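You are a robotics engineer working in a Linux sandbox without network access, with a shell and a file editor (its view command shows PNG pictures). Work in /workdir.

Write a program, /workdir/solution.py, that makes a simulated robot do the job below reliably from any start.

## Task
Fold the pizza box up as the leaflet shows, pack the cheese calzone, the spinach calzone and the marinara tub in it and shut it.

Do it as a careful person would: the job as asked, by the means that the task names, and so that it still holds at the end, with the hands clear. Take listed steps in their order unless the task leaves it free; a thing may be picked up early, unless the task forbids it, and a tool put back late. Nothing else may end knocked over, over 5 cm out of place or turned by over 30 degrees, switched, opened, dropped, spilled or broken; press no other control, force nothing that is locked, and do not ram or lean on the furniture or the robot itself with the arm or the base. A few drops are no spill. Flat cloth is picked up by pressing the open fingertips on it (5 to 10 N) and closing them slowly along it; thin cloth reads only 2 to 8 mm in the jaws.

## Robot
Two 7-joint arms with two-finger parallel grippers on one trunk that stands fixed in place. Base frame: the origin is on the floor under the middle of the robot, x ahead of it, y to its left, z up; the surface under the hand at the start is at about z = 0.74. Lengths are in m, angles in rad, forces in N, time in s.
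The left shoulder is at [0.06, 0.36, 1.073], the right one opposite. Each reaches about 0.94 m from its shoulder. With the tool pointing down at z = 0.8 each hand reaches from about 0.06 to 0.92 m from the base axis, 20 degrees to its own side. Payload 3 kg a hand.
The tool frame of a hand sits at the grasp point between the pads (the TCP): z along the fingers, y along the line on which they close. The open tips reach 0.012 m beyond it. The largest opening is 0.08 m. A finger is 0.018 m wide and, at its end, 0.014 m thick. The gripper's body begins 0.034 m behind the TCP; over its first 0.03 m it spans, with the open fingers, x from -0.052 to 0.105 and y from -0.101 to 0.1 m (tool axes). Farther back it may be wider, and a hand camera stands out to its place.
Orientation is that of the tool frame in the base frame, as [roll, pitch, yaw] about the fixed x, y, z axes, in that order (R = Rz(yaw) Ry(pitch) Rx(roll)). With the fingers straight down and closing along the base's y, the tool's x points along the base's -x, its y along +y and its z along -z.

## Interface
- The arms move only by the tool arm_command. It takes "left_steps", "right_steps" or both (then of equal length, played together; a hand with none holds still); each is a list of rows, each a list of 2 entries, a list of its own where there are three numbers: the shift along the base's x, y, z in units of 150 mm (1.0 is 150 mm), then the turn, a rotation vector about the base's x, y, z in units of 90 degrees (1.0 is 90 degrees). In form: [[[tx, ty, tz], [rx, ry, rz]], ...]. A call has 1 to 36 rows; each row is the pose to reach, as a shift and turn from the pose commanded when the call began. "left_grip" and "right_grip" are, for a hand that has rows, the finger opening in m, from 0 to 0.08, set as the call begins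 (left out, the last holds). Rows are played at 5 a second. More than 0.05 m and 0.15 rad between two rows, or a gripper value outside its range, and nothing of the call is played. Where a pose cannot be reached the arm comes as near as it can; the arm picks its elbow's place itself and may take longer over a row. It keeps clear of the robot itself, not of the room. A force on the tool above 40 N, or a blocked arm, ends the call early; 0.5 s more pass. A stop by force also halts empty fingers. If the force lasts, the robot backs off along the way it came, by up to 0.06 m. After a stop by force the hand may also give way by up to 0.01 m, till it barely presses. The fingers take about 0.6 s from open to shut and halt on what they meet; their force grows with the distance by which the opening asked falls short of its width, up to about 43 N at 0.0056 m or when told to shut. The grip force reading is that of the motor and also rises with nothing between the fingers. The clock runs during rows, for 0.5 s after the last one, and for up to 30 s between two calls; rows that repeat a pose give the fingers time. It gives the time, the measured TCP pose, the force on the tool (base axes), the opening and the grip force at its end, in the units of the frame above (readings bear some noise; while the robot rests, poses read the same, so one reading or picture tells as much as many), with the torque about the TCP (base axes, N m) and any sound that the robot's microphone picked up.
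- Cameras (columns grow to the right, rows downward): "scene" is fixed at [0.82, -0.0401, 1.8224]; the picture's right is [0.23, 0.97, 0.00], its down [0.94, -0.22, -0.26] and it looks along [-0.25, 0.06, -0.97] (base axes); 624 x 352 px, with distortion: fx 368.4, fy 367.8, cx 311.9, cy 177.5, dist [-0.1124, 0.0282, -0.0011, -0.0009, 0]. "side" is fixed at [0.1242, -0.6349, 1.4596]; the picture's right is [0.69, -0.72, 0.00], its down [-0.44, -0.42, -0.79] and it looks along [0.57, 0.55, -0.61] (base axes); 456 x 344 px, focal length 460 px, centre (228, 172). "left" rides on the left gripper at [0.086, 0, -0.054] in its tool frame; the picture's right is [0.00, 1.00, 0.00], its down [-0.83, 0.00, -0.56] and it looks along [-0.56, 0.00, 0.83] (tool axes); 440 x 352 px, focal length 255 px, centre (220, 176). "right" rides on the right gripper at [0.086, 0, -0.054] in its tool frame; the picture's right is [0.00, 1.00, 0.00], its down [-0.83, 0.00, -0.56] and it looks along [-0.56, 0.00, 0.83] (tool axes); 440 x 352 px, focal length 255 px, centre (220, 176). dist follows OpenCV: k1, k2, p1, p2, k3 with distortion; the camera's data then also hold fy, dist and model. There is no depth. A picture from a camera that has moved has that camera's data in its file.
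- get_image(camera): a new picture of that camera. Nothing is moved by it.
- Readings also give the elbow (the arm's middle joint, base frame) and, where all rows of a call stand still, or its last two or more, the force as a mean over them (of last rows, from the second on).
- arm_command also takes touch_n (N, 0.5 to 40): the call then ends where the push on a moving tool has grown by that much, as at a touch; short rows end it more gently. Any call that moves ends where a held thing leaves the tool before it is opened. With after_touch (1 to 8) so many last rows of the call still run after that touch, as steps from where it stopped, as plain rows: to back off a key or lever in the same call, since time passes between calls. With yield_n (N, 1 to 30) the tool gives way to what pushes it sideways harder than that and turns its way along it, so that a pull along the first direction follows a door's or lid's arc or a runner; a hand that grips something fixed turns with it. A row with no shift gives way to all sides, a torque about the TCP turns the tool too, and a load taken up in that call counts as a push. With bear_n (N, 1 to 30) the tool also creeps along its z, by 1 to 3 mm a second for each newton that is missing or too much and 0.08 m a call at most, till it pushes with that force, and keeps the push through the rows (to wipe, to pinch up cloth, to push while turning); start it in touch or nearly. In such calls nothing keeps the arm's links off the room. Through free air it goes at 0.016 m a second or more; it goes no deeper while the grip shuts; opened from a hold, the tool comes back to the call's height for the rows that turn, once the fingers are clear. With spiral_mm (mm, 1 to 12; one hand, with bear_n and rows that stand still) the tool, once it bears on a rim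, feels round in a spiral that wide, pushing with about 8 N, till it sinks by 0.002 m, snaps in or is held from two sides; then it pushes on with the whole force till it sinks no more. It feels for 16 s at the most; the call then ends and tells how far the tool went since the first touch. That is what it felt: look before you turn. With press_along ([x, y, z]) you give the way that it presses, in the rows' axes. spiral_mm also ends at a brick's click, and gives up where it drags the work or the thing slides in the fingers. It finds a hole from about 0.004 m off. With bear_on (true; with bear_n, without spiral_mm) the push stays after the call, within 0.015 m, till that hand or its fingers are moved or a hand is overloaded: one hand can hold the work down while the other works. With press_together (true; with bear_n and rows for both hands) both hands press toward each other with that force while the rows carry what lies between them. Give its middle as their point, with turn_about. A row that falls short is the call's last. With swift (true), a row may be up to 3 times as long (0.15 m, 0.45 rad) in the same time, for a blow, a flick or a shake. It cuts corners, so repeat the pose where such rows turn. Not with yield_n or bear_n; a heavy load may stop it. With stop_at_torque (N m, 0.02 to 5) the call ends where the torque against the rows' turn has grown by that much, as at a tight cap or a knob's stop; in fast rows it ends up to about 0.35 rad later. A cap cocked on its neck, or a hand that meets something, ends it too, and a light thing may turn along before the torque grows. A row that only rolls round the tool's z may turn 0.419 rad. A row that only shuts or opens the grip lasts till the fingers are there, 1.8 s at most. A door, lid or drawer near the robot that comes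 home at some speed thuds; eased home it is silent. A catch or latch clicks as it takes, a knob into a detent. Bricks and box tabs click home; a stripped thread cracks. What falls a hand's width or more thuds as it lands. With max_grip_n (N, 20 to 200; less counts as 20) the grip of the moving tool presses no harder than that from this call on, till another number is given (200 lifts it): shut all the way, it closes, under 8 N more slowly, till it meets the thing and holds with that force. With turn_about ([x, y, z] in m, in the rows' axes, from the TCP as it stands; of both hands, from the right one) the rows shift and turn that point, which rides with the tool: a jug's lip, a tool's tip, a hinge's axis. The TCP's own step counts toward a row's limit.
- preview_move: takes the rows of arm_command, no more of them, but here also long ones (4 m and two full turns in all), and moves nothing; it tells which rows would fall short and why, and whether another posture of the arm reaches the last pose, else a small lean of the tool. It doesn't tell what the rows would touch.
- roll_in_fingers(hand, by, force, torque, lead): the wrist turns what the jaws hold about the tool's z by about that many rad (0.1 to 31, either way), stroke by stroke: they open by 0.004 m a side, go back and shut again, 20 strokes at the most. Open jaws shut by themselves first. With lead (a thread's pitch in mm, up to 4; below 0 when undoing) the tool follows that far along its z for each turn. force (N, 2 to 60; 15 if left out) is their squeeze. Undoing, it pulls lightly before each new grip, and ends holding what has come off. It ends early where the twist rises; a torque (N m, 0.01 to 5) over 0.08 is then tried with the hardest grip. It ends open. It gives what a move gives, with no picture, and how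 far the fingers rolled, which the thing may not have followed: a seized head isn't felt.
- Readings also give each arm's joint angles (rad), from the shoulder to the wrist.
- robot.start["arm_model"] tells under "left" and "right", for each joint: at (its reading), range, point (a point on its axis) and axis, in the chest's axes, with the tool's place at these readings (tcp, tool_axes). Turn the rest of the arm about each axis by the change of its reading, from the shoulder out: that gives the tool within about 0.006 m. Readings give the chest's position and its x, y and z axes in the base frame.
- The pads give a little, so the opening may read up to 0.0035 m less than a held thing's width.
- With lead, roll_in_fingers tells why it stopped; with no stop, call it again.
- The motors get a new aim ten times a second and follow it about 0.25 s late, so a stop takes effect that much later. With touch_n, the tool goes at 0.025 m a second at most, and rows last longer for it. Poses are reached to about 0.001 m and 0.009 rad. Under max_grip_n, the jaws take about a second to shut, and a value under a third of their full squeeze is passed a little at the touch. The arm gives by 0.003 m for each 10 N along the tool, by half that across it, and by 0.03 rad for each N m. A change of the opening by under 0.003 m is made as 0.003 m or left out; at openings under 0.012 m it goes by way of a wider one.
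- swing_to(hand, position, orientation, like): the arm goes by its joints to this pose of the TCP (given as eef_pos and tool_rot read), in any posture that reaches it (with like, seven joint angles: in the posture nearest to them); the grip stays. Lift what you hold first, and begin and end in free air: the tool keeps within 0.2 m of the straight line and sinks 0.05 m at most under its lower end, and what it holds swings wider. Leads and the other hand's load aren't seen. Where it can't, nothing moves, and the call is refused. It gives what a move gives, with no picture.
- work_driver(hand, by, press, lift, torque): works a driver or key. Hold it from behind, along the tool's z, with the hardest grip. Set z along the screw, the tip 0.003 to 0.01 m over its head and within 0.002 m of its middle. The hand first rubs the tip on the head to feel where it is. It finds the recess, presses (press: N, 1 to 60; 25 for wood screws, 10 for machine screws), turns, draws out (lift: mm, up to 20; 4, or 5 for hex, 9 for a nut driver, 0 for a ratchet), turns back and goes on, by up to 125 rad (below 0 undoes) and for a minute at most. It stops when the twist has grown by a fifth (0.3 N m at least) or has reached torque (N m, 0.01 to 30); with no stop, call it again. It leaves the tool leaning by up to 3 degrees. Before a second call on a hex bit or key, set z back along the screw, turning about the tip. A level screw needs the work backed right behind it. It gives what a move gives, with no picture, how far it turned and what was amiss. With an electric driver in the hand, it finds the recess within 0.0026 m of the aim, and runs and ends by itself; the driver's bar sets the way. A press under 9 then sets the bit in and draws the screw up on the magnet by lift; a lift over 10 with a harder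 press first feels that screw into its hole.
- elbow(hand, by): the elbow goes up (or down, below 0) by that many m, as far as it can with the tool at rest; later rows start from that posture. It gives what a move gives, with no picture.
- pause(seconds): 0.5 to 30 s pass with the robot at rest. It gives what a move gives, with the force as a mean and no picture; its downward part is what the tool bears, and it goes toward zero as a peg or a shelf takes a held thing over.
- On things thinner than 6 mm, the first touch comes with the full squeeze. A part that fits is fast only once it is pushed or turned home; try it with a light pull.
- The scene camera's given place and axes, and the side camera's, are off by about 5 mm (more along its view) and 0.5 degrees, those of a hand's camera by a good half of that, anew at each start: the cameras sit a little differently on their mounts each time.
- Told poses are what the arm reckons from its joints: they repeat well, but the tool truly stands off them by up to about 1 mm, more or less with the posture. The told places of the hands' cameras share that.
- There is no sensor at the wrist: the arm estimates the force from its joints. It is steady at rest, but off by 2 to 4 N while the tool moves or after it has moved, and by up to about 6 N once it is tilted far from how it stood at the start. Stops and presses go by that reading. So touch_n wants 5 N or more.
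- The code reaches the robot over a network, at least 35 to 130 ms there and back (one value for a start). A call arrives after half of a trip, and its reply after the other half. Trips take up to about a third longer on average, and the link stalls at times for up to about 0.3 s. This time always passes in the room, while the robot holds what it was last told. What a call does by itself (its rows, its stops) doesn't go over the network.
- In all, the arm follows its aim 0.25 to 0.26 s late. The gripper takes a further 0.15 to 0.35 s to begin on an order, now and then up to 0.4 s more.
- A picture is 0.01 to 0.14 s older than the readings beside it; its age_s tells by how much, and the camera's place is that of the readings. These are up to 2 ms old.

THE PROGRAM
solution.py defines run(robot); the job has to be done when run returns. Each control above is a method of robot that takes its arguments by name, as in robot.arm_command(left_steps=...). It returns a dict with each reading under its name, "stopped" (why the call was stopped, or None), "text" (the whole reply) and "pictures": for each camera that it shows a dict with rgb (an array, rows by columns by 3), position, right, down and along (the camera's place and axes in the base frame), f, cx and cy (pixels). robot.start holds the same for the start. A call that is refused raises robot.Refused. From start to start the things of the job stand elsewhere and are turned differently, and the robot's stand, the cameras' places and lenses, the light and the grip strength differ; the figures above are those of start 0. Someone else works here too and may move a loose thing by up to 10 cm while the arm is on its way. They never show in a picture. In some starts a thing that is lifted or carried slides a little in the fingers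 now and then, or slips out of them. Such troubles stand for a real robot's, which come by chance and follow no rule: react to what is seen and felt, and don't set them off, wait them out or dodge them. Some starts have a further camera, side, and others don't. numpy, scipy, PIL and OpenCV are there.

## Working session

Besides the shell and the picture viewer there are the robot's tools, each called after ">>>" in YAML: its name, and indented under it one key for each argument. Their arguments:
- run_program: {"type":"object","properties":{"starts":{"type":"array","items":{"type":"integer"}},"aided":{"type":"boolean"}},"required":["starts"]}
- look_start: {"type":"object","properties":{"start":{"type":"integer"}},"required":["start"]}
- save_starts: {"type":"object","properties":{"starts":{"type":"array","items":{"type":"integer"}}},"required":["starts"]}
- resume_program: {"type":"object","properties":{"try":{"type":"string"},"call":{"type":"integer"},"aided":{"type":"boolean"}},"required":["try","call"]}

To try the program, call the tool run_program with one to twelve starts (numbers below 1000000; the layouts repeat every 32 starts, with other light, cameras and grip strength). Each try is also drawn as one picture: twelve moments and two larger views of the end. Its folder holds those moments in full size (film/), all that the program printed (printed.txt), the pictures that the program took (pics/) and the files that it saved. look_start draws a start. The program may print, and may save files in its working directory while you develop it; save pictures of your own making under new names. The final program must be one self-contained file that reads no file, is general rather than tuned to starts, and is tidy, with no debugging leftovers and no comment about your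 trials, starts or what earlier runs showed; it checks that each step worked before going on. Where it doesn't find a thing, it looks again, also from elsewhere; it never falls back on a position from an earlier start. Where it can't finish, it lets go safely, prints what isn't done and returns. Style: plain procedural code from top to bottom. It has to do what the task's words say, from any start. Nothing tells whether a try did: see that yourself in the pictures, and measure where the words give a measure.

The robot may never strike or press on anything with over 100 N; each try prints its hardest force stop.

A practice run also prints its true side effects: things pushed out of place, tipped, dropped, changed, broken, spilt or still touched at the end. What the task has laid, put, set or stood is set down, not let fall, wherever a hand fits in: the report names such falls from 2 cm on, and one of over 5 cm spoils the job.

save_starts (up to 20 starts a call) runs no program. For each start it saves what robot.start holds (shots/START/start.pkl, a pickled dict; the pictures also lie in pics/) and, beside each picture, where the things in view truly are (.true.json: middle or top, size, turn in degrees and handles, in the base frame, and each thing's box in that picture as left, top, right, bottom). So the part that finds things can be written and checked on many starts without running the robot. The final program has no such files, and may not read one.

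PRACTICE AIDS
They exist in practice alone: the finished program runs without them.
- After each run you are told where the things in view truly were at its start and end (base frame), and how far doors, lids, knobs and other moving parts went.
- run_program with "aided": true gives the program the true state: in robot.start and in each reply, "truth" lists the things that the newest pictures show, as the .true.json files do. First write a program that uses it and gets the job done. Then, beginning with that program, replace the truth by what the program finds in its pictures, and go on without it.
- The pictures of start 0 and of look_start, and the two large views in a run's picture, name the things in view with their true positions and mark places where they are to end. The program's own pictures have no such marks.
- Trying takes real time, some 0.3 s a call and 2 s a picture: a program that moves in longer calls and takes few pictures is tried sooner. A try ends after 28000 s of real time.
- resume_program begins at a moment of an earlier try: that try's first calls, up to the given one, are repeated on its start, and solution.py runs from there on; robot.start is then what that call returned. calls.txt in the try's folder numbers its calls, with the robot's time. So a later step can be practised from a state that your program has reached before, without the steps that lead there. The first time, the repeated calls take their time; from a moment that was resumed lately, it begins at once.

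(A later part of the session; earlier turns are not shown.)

```bash
cd /workdir && cat src/e_food.py
```

```text
# ---------------------------------------------------------------- handling the food

SLOTS = [('calzone', -36, -26, 90), ('calzone', 36, -26, -90), ('tub', 0, 50, None)]    # kind, X, Y, yaw in the box


def middle_line(item):
    return item['at'] + np.outer((-1, 0, 1), cos_sin(item['yaw'])) * FOOD[item['kind']]['half_length']


def others(item):
    return [other for other in state['food'] if other is not item]


def gap_between(item, other):
    apart = np.linalg.norm(middle_line(item)[:, None] - middle_line(other), axis=2).min()
    return apart - FOOD[item['kind']]['radius'] - FOOD[other['kind']]['radius']


def heights_around(item):
    """A plan of how high everything but this piece of food stands."""
    heights = np.zeros(PLAN.shape[:2], np.float32)
    for other in others(item):
        ends = cells_of(middle_line(other)).tolist()
        cv2.line(heights, ends[0], ends[2], 0.032, round(2 * FOOD[other['kind']]['radius'] / CELL))
    return np.maximum.reduce([heights, box_heights(state['box']), state['leaflet']])


def hand_points(width):
    """Points (m, tool frame) on the parts of the open hand that could touch something."""
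    fingers = [(x, side * (width / 2 + y), z) for side in (-1, 1) for x in (-9, 9)
               for y, z in ((0, 12), (14, 12), (18, -10), (26, -34))]
    body = [(x, y, z) for x in (-30, 0, 30) for y in range(-100, 101, 10) for z in (-34, -90)]
    fittings = [(x, y, -38) for x in (-52, 55, 80, 105) for y in (-20, 0, 20)]
    return np.array(fingers + body + fittings) / 1000


def within_reach(hand, pose):
    return np.linalg.norm(backed(pose, 207)[0] - shoulder(hand)) < 0.795


def grasps_of(item, upright):
    """The clear ways to take a piece of food, as (hand, pose, opening), the plainest first."""
    kind, heights = FOOD[item['kind']], heights_around(item)
    tight, roomy = grown(heights, 0.004), grown(heights, 0.014)
    ground = vec(*item['at'], TABLE_Z + 0.0055 * (value_at(box_heights(state['box']), item['at']) > 0))
    twists = range(-90, 90, 15) if item['kind'] == 'tub' else [0] if upright else (0, -15, 15, -30, 30)
    tilts = [(0, 0)] if upright else itertools.product((0, 10, -10, 20, 30, 38), (0, -6, 6))
    found = []
    for (pitch, roll), twist, flip, width in itertools.product(tilts, twists, (0, 180), (78, kind['width'] + 13.6)):
        axes = yawed(item['yaw'] + twist + flip) @ DOWN @ turn((0, 1, 0), pitch) @ turn((1, 0, 0), roll)
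        points = hand_points(width) @ axes.T
        place = ground + (0, 0, max(kind['grasp_z'], 0.003 - points[:, 2].min()))
        points += place
        if (points[:, 2] - TABLE_Z - value_at(tight, points)).min() < 0.002 or (twist and item['kind'] != 'tub' and width < 78):
            continue
        cramped = (points[:, 2] - TABLE_Z - value_at(roomy, points)).min() < 0.002
        cost = abs(pitch) / 15 + abs(roll) / 3 + 2 * cramped + (width < 78) + 0.1 * axes[0, 0]
        cost += abs(twist) / (8 if item['kind'] == 'calzone' else 900)
        found += [(cost + 3 * (hand == 'right'), hand, (place, axes), width) for hand in HANDS
                  if within_reach(hand, (place, axes))]
    return [each[1:] for each in sorted(found, key=lambda each: each[0])]


def carry_path(grasp, goal, spin, height):
    """From a grasp up by height (mm), over to the goal while turning by spin, and down to it."""
    across = [(grasp[0] + part * (goal - grasp[0]), yawed(part * spin) @ grasp[1])
              for part in sweep(0, 1, min(0.34, 45 / (abs(spin) + 1)))]
    return [grasp] + [raised(pose, height) for pose in [grasp] + across] + [across[-1]]


def spare_room():
    """A plan of how far each cell is from the table's borders and from where the box and the hands will work."""
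    x, y = PLAN[..., 0], PLAN[..., 1]
    taken = sum(box_heights(box) for box in box_path(state['box'] if is_tray() else edge_place()))
    free = on_table(0.012) & (y > 0.13) & ((y > 0.18) | (x > state['edge'] + 0.09)) & (grown(taken, 0.014) == 0)
    inside, outside = (cv2.distanceTransform(mask.astype(np.uint8), cv2.DIST_L2, 5) for mask in (free, ~free))
    return (inside - outside) * CELL


def astray(item, room):
    """By how much (m) a piece of food lies in the way, or too far off for the upright left hand."""
    in_the_way = FOOD[item['kind']]['radius'] - value_at(room, middle_line(item)).min()
    return max(in_the_way, np.linalg.norm(item['at'] - shoulder('left')[:2]) - 0.77)


def plan_aside(item):
    """How to take a piece of food to a free spot near the left hand: (hand, opening, path, its new place), or None."""
    room, spots = spare_room(), []
    for x, y, spin in itertools.product(np.arange(0.5, 0.83, 0.015), np.arange(0.0, 0.4, 0.015), range(-90, 91, 30)):
        goal = dict(item, at=vec(x, y), yaw=item['yaw'] + spin)
        gap, off = min(gap_between(goal, other) for other in others(item)), astray(goal, room)
        way = np.linalg.norm(goal['at'] - item['at'])
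        palm = y - 0.105 * abs(cos_sin(goal['yaw'])[0]) * (item['kind'] == 'calzone')     # it has to clear the tray
        if gap > 0.025 and off < max(0, astray(item, room) - 0.03) and (spin or way > 0.02):
            cost = 400 * max(off + 0.008, 0) + 100 * max(0.045 - gap, 0) + 60 * max(0.125 - palm, 0)
            spots.append((cost + way + abs(spin) / 200 - 4 * min(y, 0.28), spin, goal))
    spots.sort(key=lambda spot: spot[0])
    for hand, grasp, width in grasps_of(item, upright=False)[:60]:
        if not can_follow(hand, [raised(grasp, 75), grasp]):
            continue
        paths = ((carry_path(grasp, vec(*goal['at'], grasp[0][2]), spin, 66 if is_tray() else 38), goal)
                 for _, spin, goal in spots)
        for path, goal in itertools.islice((each for each in paths if within_reach(hand, each[0][-1])), 15):
            if can_follow(hand, path):
                return hand, width, path, goal
    return None


def plan_packing(item, slot):
    """How to take a piece of food to its slot in the box, in the form that plan_aside gives."""
    kind, x, y, yaw = slot
    place = box_point((x, y, max(FOOD[kind]['grasp_z'] * 1000 + 3.5, 22)))
    for hand, grasp, width in grasps_of(item, upright=True):
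        if yaw is None:
            spin = wrap(2 * (state['box'][2] - np.degrees(np.arctan2(grasp[1][1, 1], grasp[1][0, 1])))) / 2
            spins = spin, spin - np.copysign(180, spin)
        else:
            spin = wrap(state['box'][2] + yaw - item['yaw'])
            spins = spin, spin - np.copysign(360, spin)
        for spin in spins:
            path = carry_path(grasp, place, spin, 66)
            if abs(spin) < 200 and can_follow(hand, path):
                return hand, width, path, dict(item, at=place[:2], yaw=item['yaw'] + spin)
    return None


def holds_food(hand):
    return state['reply'][hand + '_finger_force'] > 1.0 and opening(hand) > 30


def squeeze(hand, kind):
    """Close on food a little tighter each time, till it is held just hard enough to be lifted."""
    width = FOOD[kind]['width']
    for _ in range(8):
        grip(hand, width + 11, rows=1, max_grip_n=20)
        grip(hand, width + 3.2, rows=1)
        grip(hand, width, rows=6)
        at_once = state['reply'][hand + '_finger_force']
        wait(0.5)
        force = min(at_once, state['reply'][hand + '_finger_force'])
        if force >= 1.8:
            return
        width -= (3.4 - force) / 2
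    raise Setback(f'the {kind} is not in the fingers')


def hover_over(item, plan):
    """Go above a piece of food and look, till it is seen to lie where the plan takes it. Returns that plan."""
    for looks in range(5):
        planned = plan(item)
        if planned is None:
            raise Setback(f"the {item['kind']} cannot be reached")
        hand, width, path, _ = planned
        hover = raised(path[0], 75)
        if looks and np.linalg.norm(hover[0] - aim(hand)[0]) < 0.015 and np.linalg.norm(
                rotation_between(hover[1], aim(hand)[1])) < 0.3:
            return planned
        park(OTHER[hand])
        travel(hand, (vec(min(hover[0][0], 0.72), hover[0][1], TABLE_Z + 0.22), hover[1]), then=path[0])
        move(hand, raised(hover, 50), hover, width=78)
        seen = [each for each in find_food(snap(hand)) if each['kind'] == item['kind']
                and np.linalg.norm(each['at'] - item['at']) < 0.04]
        if not seen:
            raise Setback(f"the {item['kind']} is no longer where it was")
        if looks and np.linalg.norm(seen[0]['at'] - item['at']) < 0.005:
            return planned
        item.update(seen[0])
    raise Setback(f"the {item['kind']} does not stay in its place")


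def bring(hand, kind, pose, **options):
    """Take held food to a pose, going on if it has only shifted in the fingers. Returns whether it touched something."""
    for _ in range(4):
        stopped = move(hand, pose, may_stop=True, **options)
        if not holds_food(hand):
            raise Setback(f'the {kind} has slipped out')
        if not stopped or 'left the tool' not in state['reply']['stopped']:
            return stopped
    raise Setback(f'the {kind} keeps shifting in the fingers')


def carry(item, plan):
    """Pick up a piece of food, take it where the plan says and set it down."""
    kind = item['kind']
    hand, width, path, goal = hover_over(item, plan)
    move(hand, raised(path[0], 75), raised(path[0], 30), width=width)
    if move(hand, path[0], touch_n=7) and aim(hand)[0][2] > path[0][0][2] + 0.003:
        raise Setback(f'the fingers met something at the {kind}')
    move(hand, path[0])
    squeeze(hand, kind)
    state['load'] = hand
    for pose in [raised(path[0], 8)] + path[1:-1]:
        if bring(hand, kind, pose, step=0.03) or np.linalg.norm(aim(hand)[0] - pose[0]) > 0.004:
            raise Setback(f'the {kind} was held up on its way')
    if bring(hand, kind, path[-1], touch_n=7) and aim(hand)[0][2] > path[-1][0][2] + 0.012:
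        for pose in path[-2:0:-1]:
            bring(hand, kind, pose, step=0.03)
        raise Setback(f'the {kind} met something on its way down')
    grip(hand, opening(hand) + 6, max_grip_n=200)
    state['load'] = None
    item.update(goal)
    move(hand, raised(path[-1], 90))


def clear_work_place():
    """Move aside all food that lies in the way or too far off, and see that it has got there."""
    for _ in range(8):
        room = spare_room()
        waiting = [item for item in state['food'] if astray(item, room) > 0.004]
        if not waiting:
            return
        waiting.sort(key=lambda item: -item['at'][1])
        carry(next((item for item in waiting if plan_aside(item)), waiting[0]), plan_aside)
        if len(waiting) == 1:
            find_all_food()
    raise Setback('food still lies in the way')


def place_in_box(item):
    """Where a piece of food lies in the box's frame (mm), and its yaw there."""
    x, y, yaw = state['box']
    return (vec(*item['at'], 0) - (x, y, 0)) @ yawed(yaw) * 1000, wrap(item['yaw'] - yaw)


def fills(item, slot):
    kind, x, y, yaw = slot
    at, turned = place_in_box(item)
    return item['kind'] == kind and np.abs(at[:2] - (x, y)).max() < 14 and (
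        yaw is None or abs(wrap(2 * (turned - yaw))) < 40)


def pack(slot):
    """Lay a piece of food in its slot and see that it lies there."""
    for _ in range(4):
        if any(fills(item, slot) for item in state['food']):
            return
        loose = [item for item in state['food']
                 if item['kind'] == slot[0] and not any(fills(item, other) for other in SLOTS)]
        item = min(loose, key=lambda item: np.linalg.norm(place_in_box(item)[0]))
        if plan_packing(item, slot) is None:
            carry(item, plan_aside)
        else:
            carry(item, lambda item: plan_packing(item, slot))
        find_all_food(locate_box('left'))
    raise Setback(f'the {slot[0]} is not in its place in the box')
```

```bash
cd /workdir && cat src/a_base.py
```

```text
"""Fold a pizza box from its flat blank, pack two calzones and a tub of sauce in it and shut it.

A pose is a pair (position, axes) in the base frame, in metres. Places on the box are given in
millimetres in the box's own frame: its origin lies under the middle of the box's floor, Y points
to the front wall and Z up. Angles are in degrees.
"""
import itertools

import cv2
import numpy as np
from scipy.spatial.transform import Rotation

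HANDS = ('left', 'right')
OTHER = {'left': 'right', 'right': 'left'}
SIDE_OF = {'left': -1, 'right': 1}      # the side of the box (sign of X) on which each hand works
NAME_OF = {-1: 'right', 1: 'left'}      # those sides as seen from the front of the box
TABLE_Z = 0.74
DOWN = np.diag([-1.0, 1.0, -1.0])       # fingers down, camera toward the robot
CAMERA_AT = np.array([0.086, 0.0, -0.054])
CAMERA_TILT = 34.0
SET_TIME = 35                           # seconds for which a fold is held so that its crease sets
TRIES = 3

state = {}                              # the robot, its last readings and all that has been found


class Setback(Exception):
    """A step did not go as it should."""


# ---------------------------------------------------------------- geometry

def vec(*values):
    return np.array(values, float)


def unit(v):
    return np.asarray(v, float) / np.linalg.norm(v)


def cos_sin(angle):
    return np.cos(np.radians(angle)), np.sin(np.radians(angle))


def turn(axis, angle):
    """Rotation matrix about an axis."""
    x, y, z = unit(axis)
    c, s = cos_sin(angle)
    cross = np.array([[0, -z, y], [z, 0, -x], [-y, x, 0]])
    return np.eye(3) + s * cross + (1 - c) * cross @ cross


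def yawed(angle):
    return turn((0, 0, 1), angle)


def wrap(angle):
    return (angle + 180) % 360 - 180


def rotation_between(start, end):
    return Rotation.from_matrix(end @ start.T).as_rotvec()


def roll_pitch_yaw(axes):
    yaw = np.arctan2(axes[1, 0], axes[0, 0])
    rest = yawed(-np.degrees(yaw)) @ axes
    return [float(np.arctan2(-rest[1, 2], rest[1, 1])), float(np.arctan2(-rest[2, 0], rest[0, 0])), float(yaw)]


def tool_axes(fingers, closing):
    """Tool axes with the fingers pointing one way and closing along another."""
    z = unit(fingers)
    y = unit(closing - z * np.dot(closing, z))
    return np.column_stack([np.cross(y, z), y, z])


def leaning(lean, camera):
    """Fingers down and closing along X; the camera is toward Y (1) or -Y (-1), the hand leans that way."""
    c, s = cos_sin(lean)
    return tool_axes((0, -camera * s, -c), vec(camera, 0, 0))


def box_point(point):
    x, y, yaw = state['box']
    return vec(x, y, TABLE_Z) + yawed(yaw) @ np.asarray(point, float) / 1000


def on_box(point, axes):
    return box_point(point), yawed(state['box'][2]) @ axes


def turned_about(pose, point, axis, angle):
    """The pose turned about a line that is given in the box's frame."""
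    centre, rotation = box_point(point), turn(yawed(state['box'][2]) @ axis, angle)
    return centre + rotation @ (pose[0] - centre), rotation @ pose[1]


def raised(pose, mm):
    return pose[0] + vec(0, 0, mm / 1000), pose[1]


def backed(pose, mm):
    return pose[0] - pose[1][:, 2] * mm / 1000, pose[1]


def sweep(start, end, step):
    """Values from just after start to end, no farther apart than step."""
    count = int(np.ceil(np.max(np.abs(np.subtract(end, start))) / step))
    return np.linspace(start, end, max(count, 1) + 1)[1:]


# ---------------------------------------------------------------- arm kinematics

def arm_at(hand, joints):
    """Tool pose, and a point and the axis of each joint, for these joint angles."""
    start = state['robot'].start
    model = start['arm_model'][hand]
    place, axes = np.array(start['chest position']), np.array(start['chest axes']).T
    points, directions = [], []
    for angle, zero, point, axis in zip(joints, model['at'], np.array(model['point']), model['axis']):
        points.append(place + axes @ point)
        directions.append(axes @ unit(axis))
        axes = axes @ turn(axis, np.degrees(angle - zero))
        place = points[-1] - axes @ point
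    tool = place + axes @ model['tcp'], axes @ np.array(model['tool_axes']).T
    return tool, np.array(points), np.array(directions)


def shoulder(hand):
    return arm_at(hand, np.zeros(7))[1][0]


def solve_arm(hand, pose, joints):
    """Joint angles for a pose, found from the given ones, and their least room to a limit (rad).

    The room is below zero where the pose is missed."""
    low, high = np.array(state['robot'].start['arm_model'][hand]['range']).T
    for _ in range(80):
        tool, points, directions = arm_at(hand, joints)
        miss = np.r_[pose[0] - tool[0], 0.3 * rotation_between(tool[1], pose[1])]
        jacobian = np.vstack([np.cross(directions, tool[0] - points).T, 0.3 * directions.T])
        inverse = jacobian.T @ np.linalg.inv(jacobian @ jacobian.T + 1e-4 * np.eye(6))
        change = inverse @ miss
        change *= min(1, 0.3 / (np.abs(change).max() + 1e-9))
        off_middle = (2 * joints - low - high) / (high - low)
        change -= (np.eye(7) - inverse @ jacobian) @ (0.1 * off_middle ** 3)
        joints, before = np.clip(joints + change, low, high), joints
        if np.abs(joints - before).max() < 3e-3:
            break
    if np.linalg.norm(miss) > 0.002:
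        return joints, -np.linalg.norm(miss)
    return joints, np.minimum(joints - low, high - joints).min()


def posture(hand, pose):
    """The elbow-up posture that reaches a pose best, as solve_arm gives it."""
    seeds = [vec(0.2, 0.1, 0.1, 2.0, 0.0, 1.1, roll) for roll in (-2.8, -0.8, 1.2)]
    return max((solve_arm(hand, pose, seed) for seed in seeds), key=lambda found: found[1])


def can_follow(hand, poses):
    """Whether the arm can pass through the poses with room to spare in every joint."""
    joints, room = posture(hand, poses[0])
    for pose in poses[1:]:
        if room < 0.12:
            break
        joints, room = solve_arm(hand, pose, joints)
    return room >= 0.12


# ---------------------------------------------------------------- moving

def measured(hand):
    reply = state['reply']
    return np.array(reply[hand + '_eef_pos']), Rotation.from_euler('xyz', reply[hand + '_tool_rot']).as_matrix()


def aim(hand):
    return state['aim'][hand]


def opening(hand):
    return state['reply'][hand + '_opening'] * 1000


def rows_through(paths, step, twist):
    """Split the hands' paths into equally many poses, at most step (m) and twist (rad) apart."""
    rows = {hand: [] for hand in paths}
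    last = {hand: aim(hand) for hand in paths}
    for index in range(max(len(path) for path in paths.values())):
        goal = {hand: path[min(index, len(path) - 1)] for hand, path in paths.items()}
        moves = {hand: (goal[hand][0] - last[hand][0], rotation_between(last[hand][1], goal[hand][1]))
                 for hand in paths}
        longest = max(max(np.linalg.norm(shift) / step, np.linalg.norm(spin) / twist) for shift, spin in moves.values())
        for hand, (shift, spin) in moves.items():
            for part in sweep(0, 1, 1 / max(longest, 1)):
                axes = Rotation.from_rotvec(part * spin).as_matrix() @ last[hand][1]
                rows[hand].append((last[hand][0] + part * shift, axes))
        last = goal
    return rows


def play(paths, step=0.04, twist=0.14, may_stop=False, **options):
    """Take one hand or both through their poses. Returns whether the move was stopped on its way."""
    rows = rows_through(paths, step, twist)
    for first in range(0, len(next(iter(rows.values()))), 36):
        for hand in paths:
            place, axes = aim(hand)
            options[hand + '_steps'] = [
                [((row[0] - place) / 0.15).tolist(), (rotation_between(axes, row[1]) / (np.pi / 2)).tolist()]
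                for row in rows[hand][first:first + 36]]
        reply = state['reply'] = state['robot'].arm_command(**options)
        state['clicks'] += sum(line.count('click') for line in reply['text'].splitlines() if line.startswith('heard'))
        short = [hand for hand in paths if hand + ' hand out of reach' in reply['text']]
        for hand in HANDS:
            if reply['stopped'] or hand in short:
                state['aim'][hand] = measured(hand)
            elif hand in paths:
                state['aim'][hand] = rows[hand][first:first + 36][-1]
        if reply['stopped']:
            if may_stop or 'touch_n' in options:
                return True
            raise Setback(reply['stopped'])
        if short and not may_stop:
            raise Setback(f'the {short[0]} hand fell short')
    return False


def move(hand, *poses, width=None, **options):
    """Take one hand through poses; width is the opening (mm) to set on the way."""
    if width is not None:
        options[hand + '_grip'] = width / 1000
    return play({hand: list(poses)}, **options)


def grip(hand, width, rows=3, **options):
    move(hand, *[aim(hand)] * rows, width=width, may_stop=True, **options)


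def pinch(hand, what, thickness=3):
    """Shut the fingers on card and make sure that it is between them."""
    grip(hand, 0, rows=4)
    still_pinched(hand, what, thickness)


def still_pinched(hand, what, thickness=3):
    if not 0.5 * thickness < opening(hand) < thickness + 3:
        raise Setback(f'the {what} is not in the fingers')


def lift_off(hand, mm):
    """Rise from a press, during which the arm has crept on from its aim, and take the aim anew."""
    move(hand, raised(aim(hand), mm), may_stop=True)
    state['aim'][hand] = measured(hand)


def wait(seconds):
    for start in np.arange(0, seconds, 30):
        state['reply'] = state['robot'].pause(seconds=float(min(30, seconds - start)))


def travel(hand, pose, then=None):
    """Swing through free air to a pose, rising first if the hand is low; the posture suits the pose that comes then."""
    low = (TABLE_Z + 0.18 - aim(hand)[0][2]) * 1000
    if low > 5:
        move(hand, raised(aim(hand), low), may_stop=True)
    joints, _ = solve_arm(hand, pose, posture(hand, then or pose)[0])
    goal = dict(hand=hand, position=pose[0].tolist(), orientation=roll_pitch_yaw(pose[1]), like=joints.tolist())
    try:
        reply = state['reply'] = state['robot'].swing_to(**goal)
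    except state['robot'].Refused:
        move(hand, raised(aim(hand), 20), may_stop=True)
        reply = state['reply'] = state['robot'].swing_to(**goal)
    for each in HANDS if reply['stopped'] else [hand]:
        state['aim'][each] = measured(each)
    if reply['stopped']:
        raise Setback(reply['stopped'])


def park(hand):
    """Put a hand out of the way, high and to its own side."""
    place = vec(0.42, 0.5, 1.05) if hand == 'left' else vec(0.42, -0.6, 1.05)
    if np.linalg.norm(aim(hand)[0] - place) > 0.02:
        travel(hand, (place, yawed(60 * SIDE_OF[hand]) @ DOWN))
```

```bash
cd /workdir && python3 t9.py | grep -E "070|068_start25" ; cat src/dev.py; cat exp.py; cat build.sh
```

```text
068_start25  ch along   1.4 across  -0.1 flip -1 tw    1 z 17.0 45.6/5.3 | 45.6/5.9
068_start25  ch along  -0.2 across  -0.6 flip -1 tw    1 z 16.3 45.6/4.1 | 45.6/4.6
070_start13  ch along   0.8 across  -0.3 flip -1 tw   -0 z 16.4 45.5/6.7 | 45.5/6.7
070_start13  ch along   1.5 across  -0.3 flip -1 tw    1 z 16.4 45.3/10.7 | 45.3/10.9
070_start20  ch along   1.7 across  -0.5 flip -1 tw   -0 z 16.1 45.5/6.4 | 45.5/6.3
070_start20  ch along   1.6 across  -0.8 flip -1 tw    1 z 16.1 45.3/11.0 | 45.2/10.7
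070_start26  ch along   1.4 across  -0.3 flip -1 tw    2 z 16.2 45.7/4.6 | 45.7/4.7
070_start27  ch along  -0.9 across  -1.0 flip  1 tw   -1 z 15.9 45.6/5.3 | 45.6/4.6
070_start27  ch along  -1.7 across  -0.5 flip  1 tw    0 z 16.9 45.6/4.6 | 45.6/5.0
070_start27  ch along  -0.6 across  -0.4 flip -1 tw   -1 z 16.5 45.6/6.0 | 45.6/6.1
070_start30  ch along  -3.4 across   0.6 flip  1 tw   -1 z 17.0 45.4/10.3 | 45.4/10.0
070_start30  ch along  -2.0 across  -0.2 flip  1 tw    0 z 17.0 45.7/6.0 | 45.7/6.4
068_start25  sp along   0.9 across   1.7 flip -1 tw    0 z 20.1 44.5/4.3 | 44.5/4.3
068_start25  sp along   0.7 across   1.0 flip -1 tw    1 z 16.5 40.1/20.4 45.9/0.1 53.0/0.1 | 39.4/4.0
070_start13  sp along   1.5 across   0.3 flip -1 tw    1 z 17.2 44.8/3.4 | 44.8/3.3
070_start13  sp along  -3.1 across  -0.2 flip -1 tw    0 z 16.8 44.8/2.9 | 44.8/3.4
070_start20  sp along  -0.6 across   0.1 flip  1 tw   -0 z 16.9 44.7/3.5 | 44.7/3.3
070_start26  sp along   0.6 across  -1.9 flip  1 tw    1 z 15.9 45.0/2.4 | 45.0/2.2
070_start26  sp along  -1.0 across  -0.1 flip  1 tw    2 z 16.2 42.5/17.8 | 42.5/18.7
070_start27  sp along  -0.7 across   0.1 flip -1 tw    1 z 16.5 44.9/1.9 | 44.9/2.8
070_start27  sp along  -1.1 across  -1.0 flip -1 tw   -3 z 17.1 44.9/2.6 | 44.9/2.2
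070_start30  sp along  -3.0 across   0.5 flip  1 tw   -1 z 20.7 39.6/19.5 45.4/0.1 51.8/0.0 | 41.4/2.5
070_start30  sp along  -1.1 across   0.4 flip  1 tw   -1 z 15.7 44.3/0.0 45.4/0.1 52.2/0.1 | 40.3/5.9


# ================= DEV OVERLAY =================
import pickle, os, time, traceback, inspect
np.set_printoptions(precision=1, suppress=True, linewidth=200)
DEV = dict(n=0, T={}, looks=0)
def log(*a): print(*a, file=open('log.txt', 'a'))
def fmt(v): return '(' + ' '.join('%.1f' % x for x in v) + ')'
class Spy:
    def __init__(s, r): s.r = r; s.start = r.start; s.Refused = r.Refused
    def __getattr__(s, name):
        def call(**kw):
            where = [f.function + ':' + str(f.lineno) for f in inspect.stack(0)[1:9] if f.function not in ('play', 'move', 'grip', 'wait', '<lambda>', '<listcomp>', 'call')][:2]
            try: r = getattr(s.r, name)(**kw)
            except s.r.Refused as e:
                DEV['n'] += 1; log(f"[{DEV['n']}] REFUSED {name} {where} {e}"); raise
            DEV['n'] += 1
            if name == 'get_image':
                DEV['now'] = {t['name']: t for t in r.get('truth', [])}; DEV['T'].update(DEV['now'])
            else:
                DEV['last'] = r
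            extra = [l for l in r['text'].split('\n') if l and not l.startswith(('t:', 'left_', 'right_', 'chest', 'stops so far', 'left joints', 'right joints'))]
            if name in ('arm_command', 'swing_to'):
                x, y, yaw = state.get('box', (0, 0, 0)); Q = yawed(yaw); out = []
                for h in HANDS:
                    if h + '_steps' in kw or kw.get('hand') == h or np.linalg.norm(r[h + '_contact_force']) > 6:
                        out.append(f"{h[0].upper()}{fmt((np.array(r[h + '_eef_pos']) - (x, y, TABLE_Z)) @ Q * 1000)} F{fmt(np.array(r[h + '_contact_force']) @ Q)} op{r[h + '_opening'] * 1000:.1f}/{r[h + '_finger_force']}")
                log(f"[{DEV['n']}]", '<'.join(where), 'SW' if name == 'swing_to' else '', *out, *[e[:130] for e in extra if name != 'swing_to' or r['stopped']])
            if name == 'arm_command' and any(w.split(':')[0] in PROBE for w in where[:1]): probe()
            return r
        return call
def probe():
    r = state['robot'].get_image(camera=PROBECAM); f = {k[10:]: t['now'] for k, t in DEV['now'].items() if 'now' in t}; t = tbox(); b = state['box']
    old = DEV.setdefault('probed', {}); log('   ->', {k: v for k, v in f.items() if abs(v - old.get(k, 0)) > 0.9}, fmt((*((np.subtract(t[:2], b[:2])) @ yawed(b[2])[:2, :2] * 1000), wrap(t[2] - b[2]))))
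    old.update({k: v for k, v in f.items() if abs(v - old.get(k, 0)) > 0.9})
def tbox():
    b = DEV['T'].get('pizza box'); return b and (*(np.array(b['centre'][:2]) + 0.0018 * yawed(b['yaw'])[:2, 1]), wrap(b['yaw'] + 180))
def tfolds(): return {k[10:]: t['now'] for k, t in DEV['T'].items() if 'now' in t and k.startswith('pizza box ')}
_snap, _accept, _gather, _fit_box, _print = snap, accept_box, gather_food, fit_box, print
def snap(hand):
    p = _snap(hand); DEV['looks'] += 1; p['id'] = DEV['looks']
    os.makedirs('looks', exist_ok=True)
    q = {k: v for k, v in p.items() if k not in ('rgb', 'pale', 'free')}
    q.update(rgb=p['rgb'].astype(np.uint8), tool=measured(hand), width=opening(hand), T=dict(DEV['T']), now=list(DEV.get('now', [])), step=DEV.get('step'), call=DEV['n'],
             by=[f.function for f in inspect.stack(0)[1:6]], state={k: pickle.loads(pickle.dumps(state.get(k))) for k in ('box', 'folds', 'mount', 'edge', 'end', 'food')})
    pickle.dump(q, open(f"looks/{p['id']:03d}.pkl", 'wb')); return p
def fit_box(pictures, measure, span, spin, shape=None):
    pickle.dump(dict(ids=[p['id'] for p in pictures], measure=dict(measure), span=span, spin=spin), open(f"looks/{pictures[-1]['id']:03d}.fit", 'wb'))
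    g, sh = _fit_box(pictures, measure, span, spin, shape); t, f = tbox(), tfolds()
    log(f"FIT {[p['id'] for p in pictures]} share {sh:.2f} at {fmt((g['x'], g['y'], g['yaw']))}", 'err ' + fmt((g['x'] - t[0] * 1000, g['y'] - t[1] * 1000, wrap(g['yaw'] - t[2]))) if t else '',
        {m: (round(float(g[m])), f.get(m)) for m in measure}, 'TRUE', {k: v for k, v in f.items() if abs(v - state['folds'][k]) > 4 and k not in measure})
    if USE_TRUTH and t and span < 200 and 'edge' in state:
        g.update({m: f.get(m, g[m]) for m in measure}, x=t[0] * 1000, y=t[1] * 1000, yaw=t[2]); sh = 1
    return g, sh
def gather_food(pictures):
    ok = _gather(pictures); out = []
    for it in state['food']:
        c = [t for k, t in DEV['T'].items() if it['kind'] in k]
        out.append(it['kind'][0] + fmt(it['at'] * 1000) + f"{it['yaw']:.0f}" + ('e' + fmt(min(((it['at'] - t['centre'][:2]) * 1000 for t in c), key=np.linalg.norm)) if c else ''))
    if pictures: log('FOOD', [p['id'] for p in pictures], ok, *out)
    return ok
def print(*a, **k):
    if 'file' not in k: log('PRINT', *a)
    _print(*a, **k)
def run(robot):
    spy = Spy(robot)
    state.update(robot=spy, reply=robot.start, clicks=0, load=None, mount={hand: np.zeros(6) for hand in HANDS}, folds={panel[0]: 0 for panel in PANELS[1:]})
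    state['aim'] = {hand: measured(hand) for hand in HANDS}
    first = 0
    if RESUME:
        RESUME[0] = RESUME[0] if isinstance(RESUME[0], str) else min(RESUME[0], key=lambda d: abs(pickle.load(open(f'/workdir/runs/{d}/step{RESUME[1]:02d}.pkl', 'rb'))['t'] - robot.start['t']))
        saved = pickle.load(open(f'/workdir/runs/{RESUME[0]}/step{RESUME[1]:02d}.pkl', 'rb')); first = RESUME[2] if len(RESUME) > 2 else RESUME[1]
        spy.start = saved.pop('start'); DEV['n'] = saved.pop('n'); saved.pop('t', 0); state.update(saved)
    steps = job()
    try:
        if EXP: exec(open('/workdir/' + EXP).read(), globals())
        for index, (what, step) in enumerate(steps):
            if index < first: continue
            if index > LAST: return
            wait(0.5); DEV['step'] = index
            pickle.dump({**{k: v for k, v in state.items() if k not in ('robot', 'reply')}, 'n': DEV['n'], 't': state['reply']['t'], 'start': {k: v for k, v in spy.start.items() if k != 'pictures'}}, open(f'step{index:02d}.pkl', 'wb'))
            log(f"==== STEP {index} call {DEV['n']} t={state['reply']['t']} cpu={time.process_time():.0f}: {what}", f"edge {state['edge']:.4f} end {state['end']:.3f} mount {state['mount']}" if index == 1 else '')
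            if not step():
                print('Not done: ' + what); return
        withdraw(); print('The box is folded, packed and shut.')
    except Exception:
        log(traceback.format_exc()); raise
_rows=rows_through
def play2(paths,step=0.04,twist=0.14,**o):
    rows=_rows(paths,step,twist)
    for i in range(len(rows['left'])):
        if _play({h:[rows[h][i]] for h in rows},**o): return True
        probe()
_play=play
def play(paths,*a,**k):
    if k.get('twist')==0.05 and len(paths)==2: return play2(paths,0.005,0.05)
    return _play(paths,*a,**k)
#!/bin/bash
# ./build.sh            -> final solution.py
# ./build.sh dev 'USE_TRUTH=1;RESUME=("036_start27",5);LAST=9'
cd /workdir; cat src/[a-c]_*.py src/d_look.py src/[e-g]_*.py > main.py
if [ "$1" = dev ]; then (cat main.py; echo "USE_TRUTH=0;EXP=None;PROBE=();PROBECAM='left';RESUME=None;LAST=99;$2"; cat src/dev.py) > solution.py; else cp main.py solution.py; fi
python3 solution.py; wc -l main.py
```

```bash
cd /workdir && cat src/g_run.py; cat src/c_table.py | head -30; cat t9.py; ls runs | tail -30
```

```text
# ---------------------------------------------------------------- the job

def withdraw():
    """Set down what is carried, let go of the box and take both hands out of the way."""
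    hand, state['load'] = state['load'], None
    if hand and holds_food(hand):
        move(hand, raised(aim(hand), (TABLE_Z + 0.02 - aim(hand)[0][2]) * 1000), touch_n=7)
    for hand in HANDS:
        grip(hand, min(80, opening(hand) + (20 if opening(hand) > 1 else 0)), max_grip_n=200)
    for hand in HANDS:
        if aim(hand)[0][2] < TABLE_Z + 0.22:
            move(hand, backed(aim(hand), 80), may_stop=True)
    for hand in HANDS * 2:
        try:
            park(hand)
        except (Setback, state['robot'].Refused) as trouble:
            print(f'The {hand} hand is not yet out of the way: {trouble}')


def attempt(action, look_again=None, tries=TRIES):
    """Do an action; after a setback let go, look again and repeat it. Returns whether it got done."""
    for count in range(tries):
        try:
            if count and look_again:
                look_again()
            action()
            return True
        except (Setback, state['robot'].Refused) as trouble:
            print(f'Setback: {trouble}')
            withdraw()
    return False


def fold(action, hand, results, also=None, slack=14):
    """Make a fold and see that it stays. results gives the angles at which the creases should then rest,
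    to within slack; also gives those of other creases that move along."""
    def look():
        locate_box(hand, results)

    def unfinished():
        return [name for name, angle in results.items() if state['folds'][name] < angle - slack]

    def fold_and_look():
        if unfinished():
            action()
            state['folds'].update(results)
        state['folds'].update(also or {})
        look()
        if unfinished():
            raise Setback(f'the {unfinished()[0]} has not stayed folded')

    return attempt(fold_and_look, look)


def wings_are_in():
    return state['folds']['back wall'] > 78 and state['folds']['back wall'] + state['folds']['lid'] > 135


def lower_lid():
    """Bring the lid down till its wings are inside the tray, and see that they hold it there."""
    if not wings_are_in():
        tuck_wings()
        state['folds'].update({'back wall': 90, 'lid': 58})
        look_at_lid()
    if not wings_are_in():
        raise Setback('the wings have not stayed in the tray')


def shut_lid():
    """Tuck in the flap and see that the lid stays down, which it only does with the flap inside."""
    def is_shut():
        return wings_are_in() and state['folds']['back wall'] + state['folds']['lid'] > 175

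    lower_lid()
    if not is_shut():
        tuck_flap()
        look_at_lid()
    if not is_shut():
        raise Setback('the lid has not stayed shut')


def job():
    """The steps of the job in their order, each as what it does and a function that tells whether it got done."""
    def look_at_table():
        find_all_food(locate_box('left'))

    def ears(hand):
        return lambda: fold(lambda: fold_ears(hand), hand, {ear_name(SIDE_OF[hand], end): 54 for end in (-1, 1)})

    def packing(slot):
        return lambda: attempt(lambda: pack(slot), look_at_table, 6)

    tray = {'wall top': 89, 'inner wall': 90, **both('front ear', 90), **both('back ear', 55)}
    return [
        ('find the blank and the food', lambda: attempt(survey)),
        ('move the food out of the way', lambda: attempt(clear_work_place, look_at_table, 8)),
        ('fold up the right side', lambda: fold(fold_right_side, 'left', {'right side': 57})),
        ('fold up the left side', lambda: fold(fold_left_side, 'right', {'left side': 57})),
        ('fold in the left ears', ears('right')),
        ('fold in the right ears', ears('left')),
        ('fold up the front wall', lambda: fold(raise_front_wall, 'left', {'front wall': 55}, {
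            'wall top': 6, 'inner wall': 2, **both('front ear', 66), **both('side', 55)}, 6)),
        ('roll the front wall over', lambda: fold(roll_front_wall, 'left', {'front wall': 90, **both('side', 89)}, tray)),
        ('raise the back wall and fold the flap', lambda: fold(
            raise_lid, 'left', {'back wall': 35, 'lid flap': 60}, both('back ear', 84))),
        ('fold in the wings', lambda: fold(fold_wings, 'left', both('lid wing', 55))),
        ('find the food again', lambda: attempt(look_at_table)),
        ('pack the first calzone', packing(SLOTS[0])),
        ('pack the second calzone', packing(SLOTS[1])),
        ('pack the marinara tub', packing(SLOTS[2])),
        ('tuck the wings into the box', lambda: attempt(lower_lid, look_at_lid)),
        ('tuck the flap in and shut the lid', lambda: attempt(shut_lid, look_at_lid)),
    ]


def run(robot):
    state.update(robot=robot, reply=robot.start, clicks=0, load=None, mount={hand: np.zeros(6) for hand in HANDS},
                 folds={panel[0]: 0 for panel in PANELS[1:]})
    state['aim'] = {hand: measured(hand) for hand in HANDS}
    steps = job()
    for index, (_, step) in enumerate(steps):
        if not step():
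            print('Not done: ' + '; '.join(what for what, _ in steps[index:]) + '.')
            return
    withdraw()
    print('The box is folded, packed and shut.')

# ---------------------------------------------------------------- seeing the table and the food

CELL = 0.002
PLAN = np.dstack(np.meshgrid(np.arange(0.3, 1.06, CELL), np.arange(-0.56, 0.62, CELL), indexing='ij'))
FOOD = {'calzone': dict(count=2, half_length=0.029, radius=0.023, grasp_z=0.0165, width=44.3),
        'tub': dict(count=1, half_length=0.0, radius=0.027, grasp_z=0.024, width=51.9)}


def laid_out(picture, height):
    """The picture laid out on a level plane above the table, and the cells that it shows."""
    pixels = project(picture, np.dstack([PLAN, np.full(PLAN.shape[:2], TABLE_Z + height)]))
    return sample(picture['rgb'], pixels) + 4, sample(picture['free'], pixels) > 0.99


def plan_view(picture, height):
    """As laid_out, with the colours balanced so that the table's top and the card are grey."""
    colour, seen = laid_out(picture, height)
    tint = colour[seen & on_table()]
    tint /= tint.mean(axis=1, keepdims=True)
    greyest = np.ptp(tint, axis=1) <= np.percentile(np.ptp(tint, axis=1), 50)
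    return colour / np.median(tint[greyest], axis=0), seen


def on_table(margin=0.0):
    return (PLAN[..., 0] > state['edge'] + margin) & (PLAN[..., 1] < state['end'] - margin)


def table_borders(picture):
    """The x of the table's near edge and the y of its left end: the lines where the reddish floor gives way to grey."""
import re,glob,pickle,numpy as np,os
rows=[]
for d in sorted(glob.glob('runs/05[79]*')+glob.glob('runs/060*')+glob.glob('runs/06[6-9]*')+glob.glob('runs/07*')):
    if not os.path.exists(d+'/looks'): continue
    L=open(d+'/log.txt').read().split('\n'); looks=[pickle.load(open(f,'rb')) for f in sorted(glob.glob(d+'/looks/*.pkl'))]
    for i,l in enumerate(L):
        if re.match(r'\[\d+\] squeeze',l) and 'squeeze' not in L[i-1]:
            c=int(l[1:l.index(']')]); q=[x for x in looks if x['call']<c]
            if not q: continue
            q=q[-1]; x,y,yaw=q['state']['box']; p=np.array([float(v) for v in re.search(r'[LR]\(([^)]*)\)',l).group(1).split()])
            a=np.radians(yaw); w=np.array([x,y])+np.array([[np.cos(a),-np.sin(a)],[np.sin(a),np.cos(a)]])@p[:2]/1000
            k,t=min(((k,t) for k,t in q['T'].items() if 'calz' in k or 'tub' in k),key=lambda e:np.linalg.norm(w-e[1]['centre'][:2]))
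            if 'tub' in k: continue
            b=np.radians(t['yaw']); u=np.array([np.cos(b),np.sin(b)]); v=np.array([-u[1],u[0]]); o=(w-t['centre'][:2])*1000
            ty=q['tool'][1][:2,1]; tw=np.degrees(np.arctan2(ty@u,abs(ty@v))); res=[]; j=i
            while 'squeeze' in L[j]: j+=1
            res=[re.search(r'op(\S+)',L[m]).group(1) for m in range(i+2,j,2)][:3]+['|',re.search(r'op(\S+)',L[j]).group(1) if 'op' in L[j] else '']
            rows.append((k[:2],f"{d[5:]:12s} {k[:2]} along {o@u:5.1f} across {o@v:5.1f} flip {int(np.sign(ty@v)):2d} tw {tw:4.0f} z {p[2]:.1f} "+' '.join(res)))
for k,r in sorted(rows,key=lambda r:r[0]): print(r)
061_start56
062_start38
063_start38
064_start38
065_start38
066_start38
067_start2
067_start3
067_start5
067_start56
067_start8
067_start9
068_start11
068_start13
068_start14
068_start17
068_start18
068_start20
068_start22
068_start23
068_start25
068_start26
068_start28
068_start29
069_start14
070_start13
070_start20
070_start26
070_start27
070_start30
```

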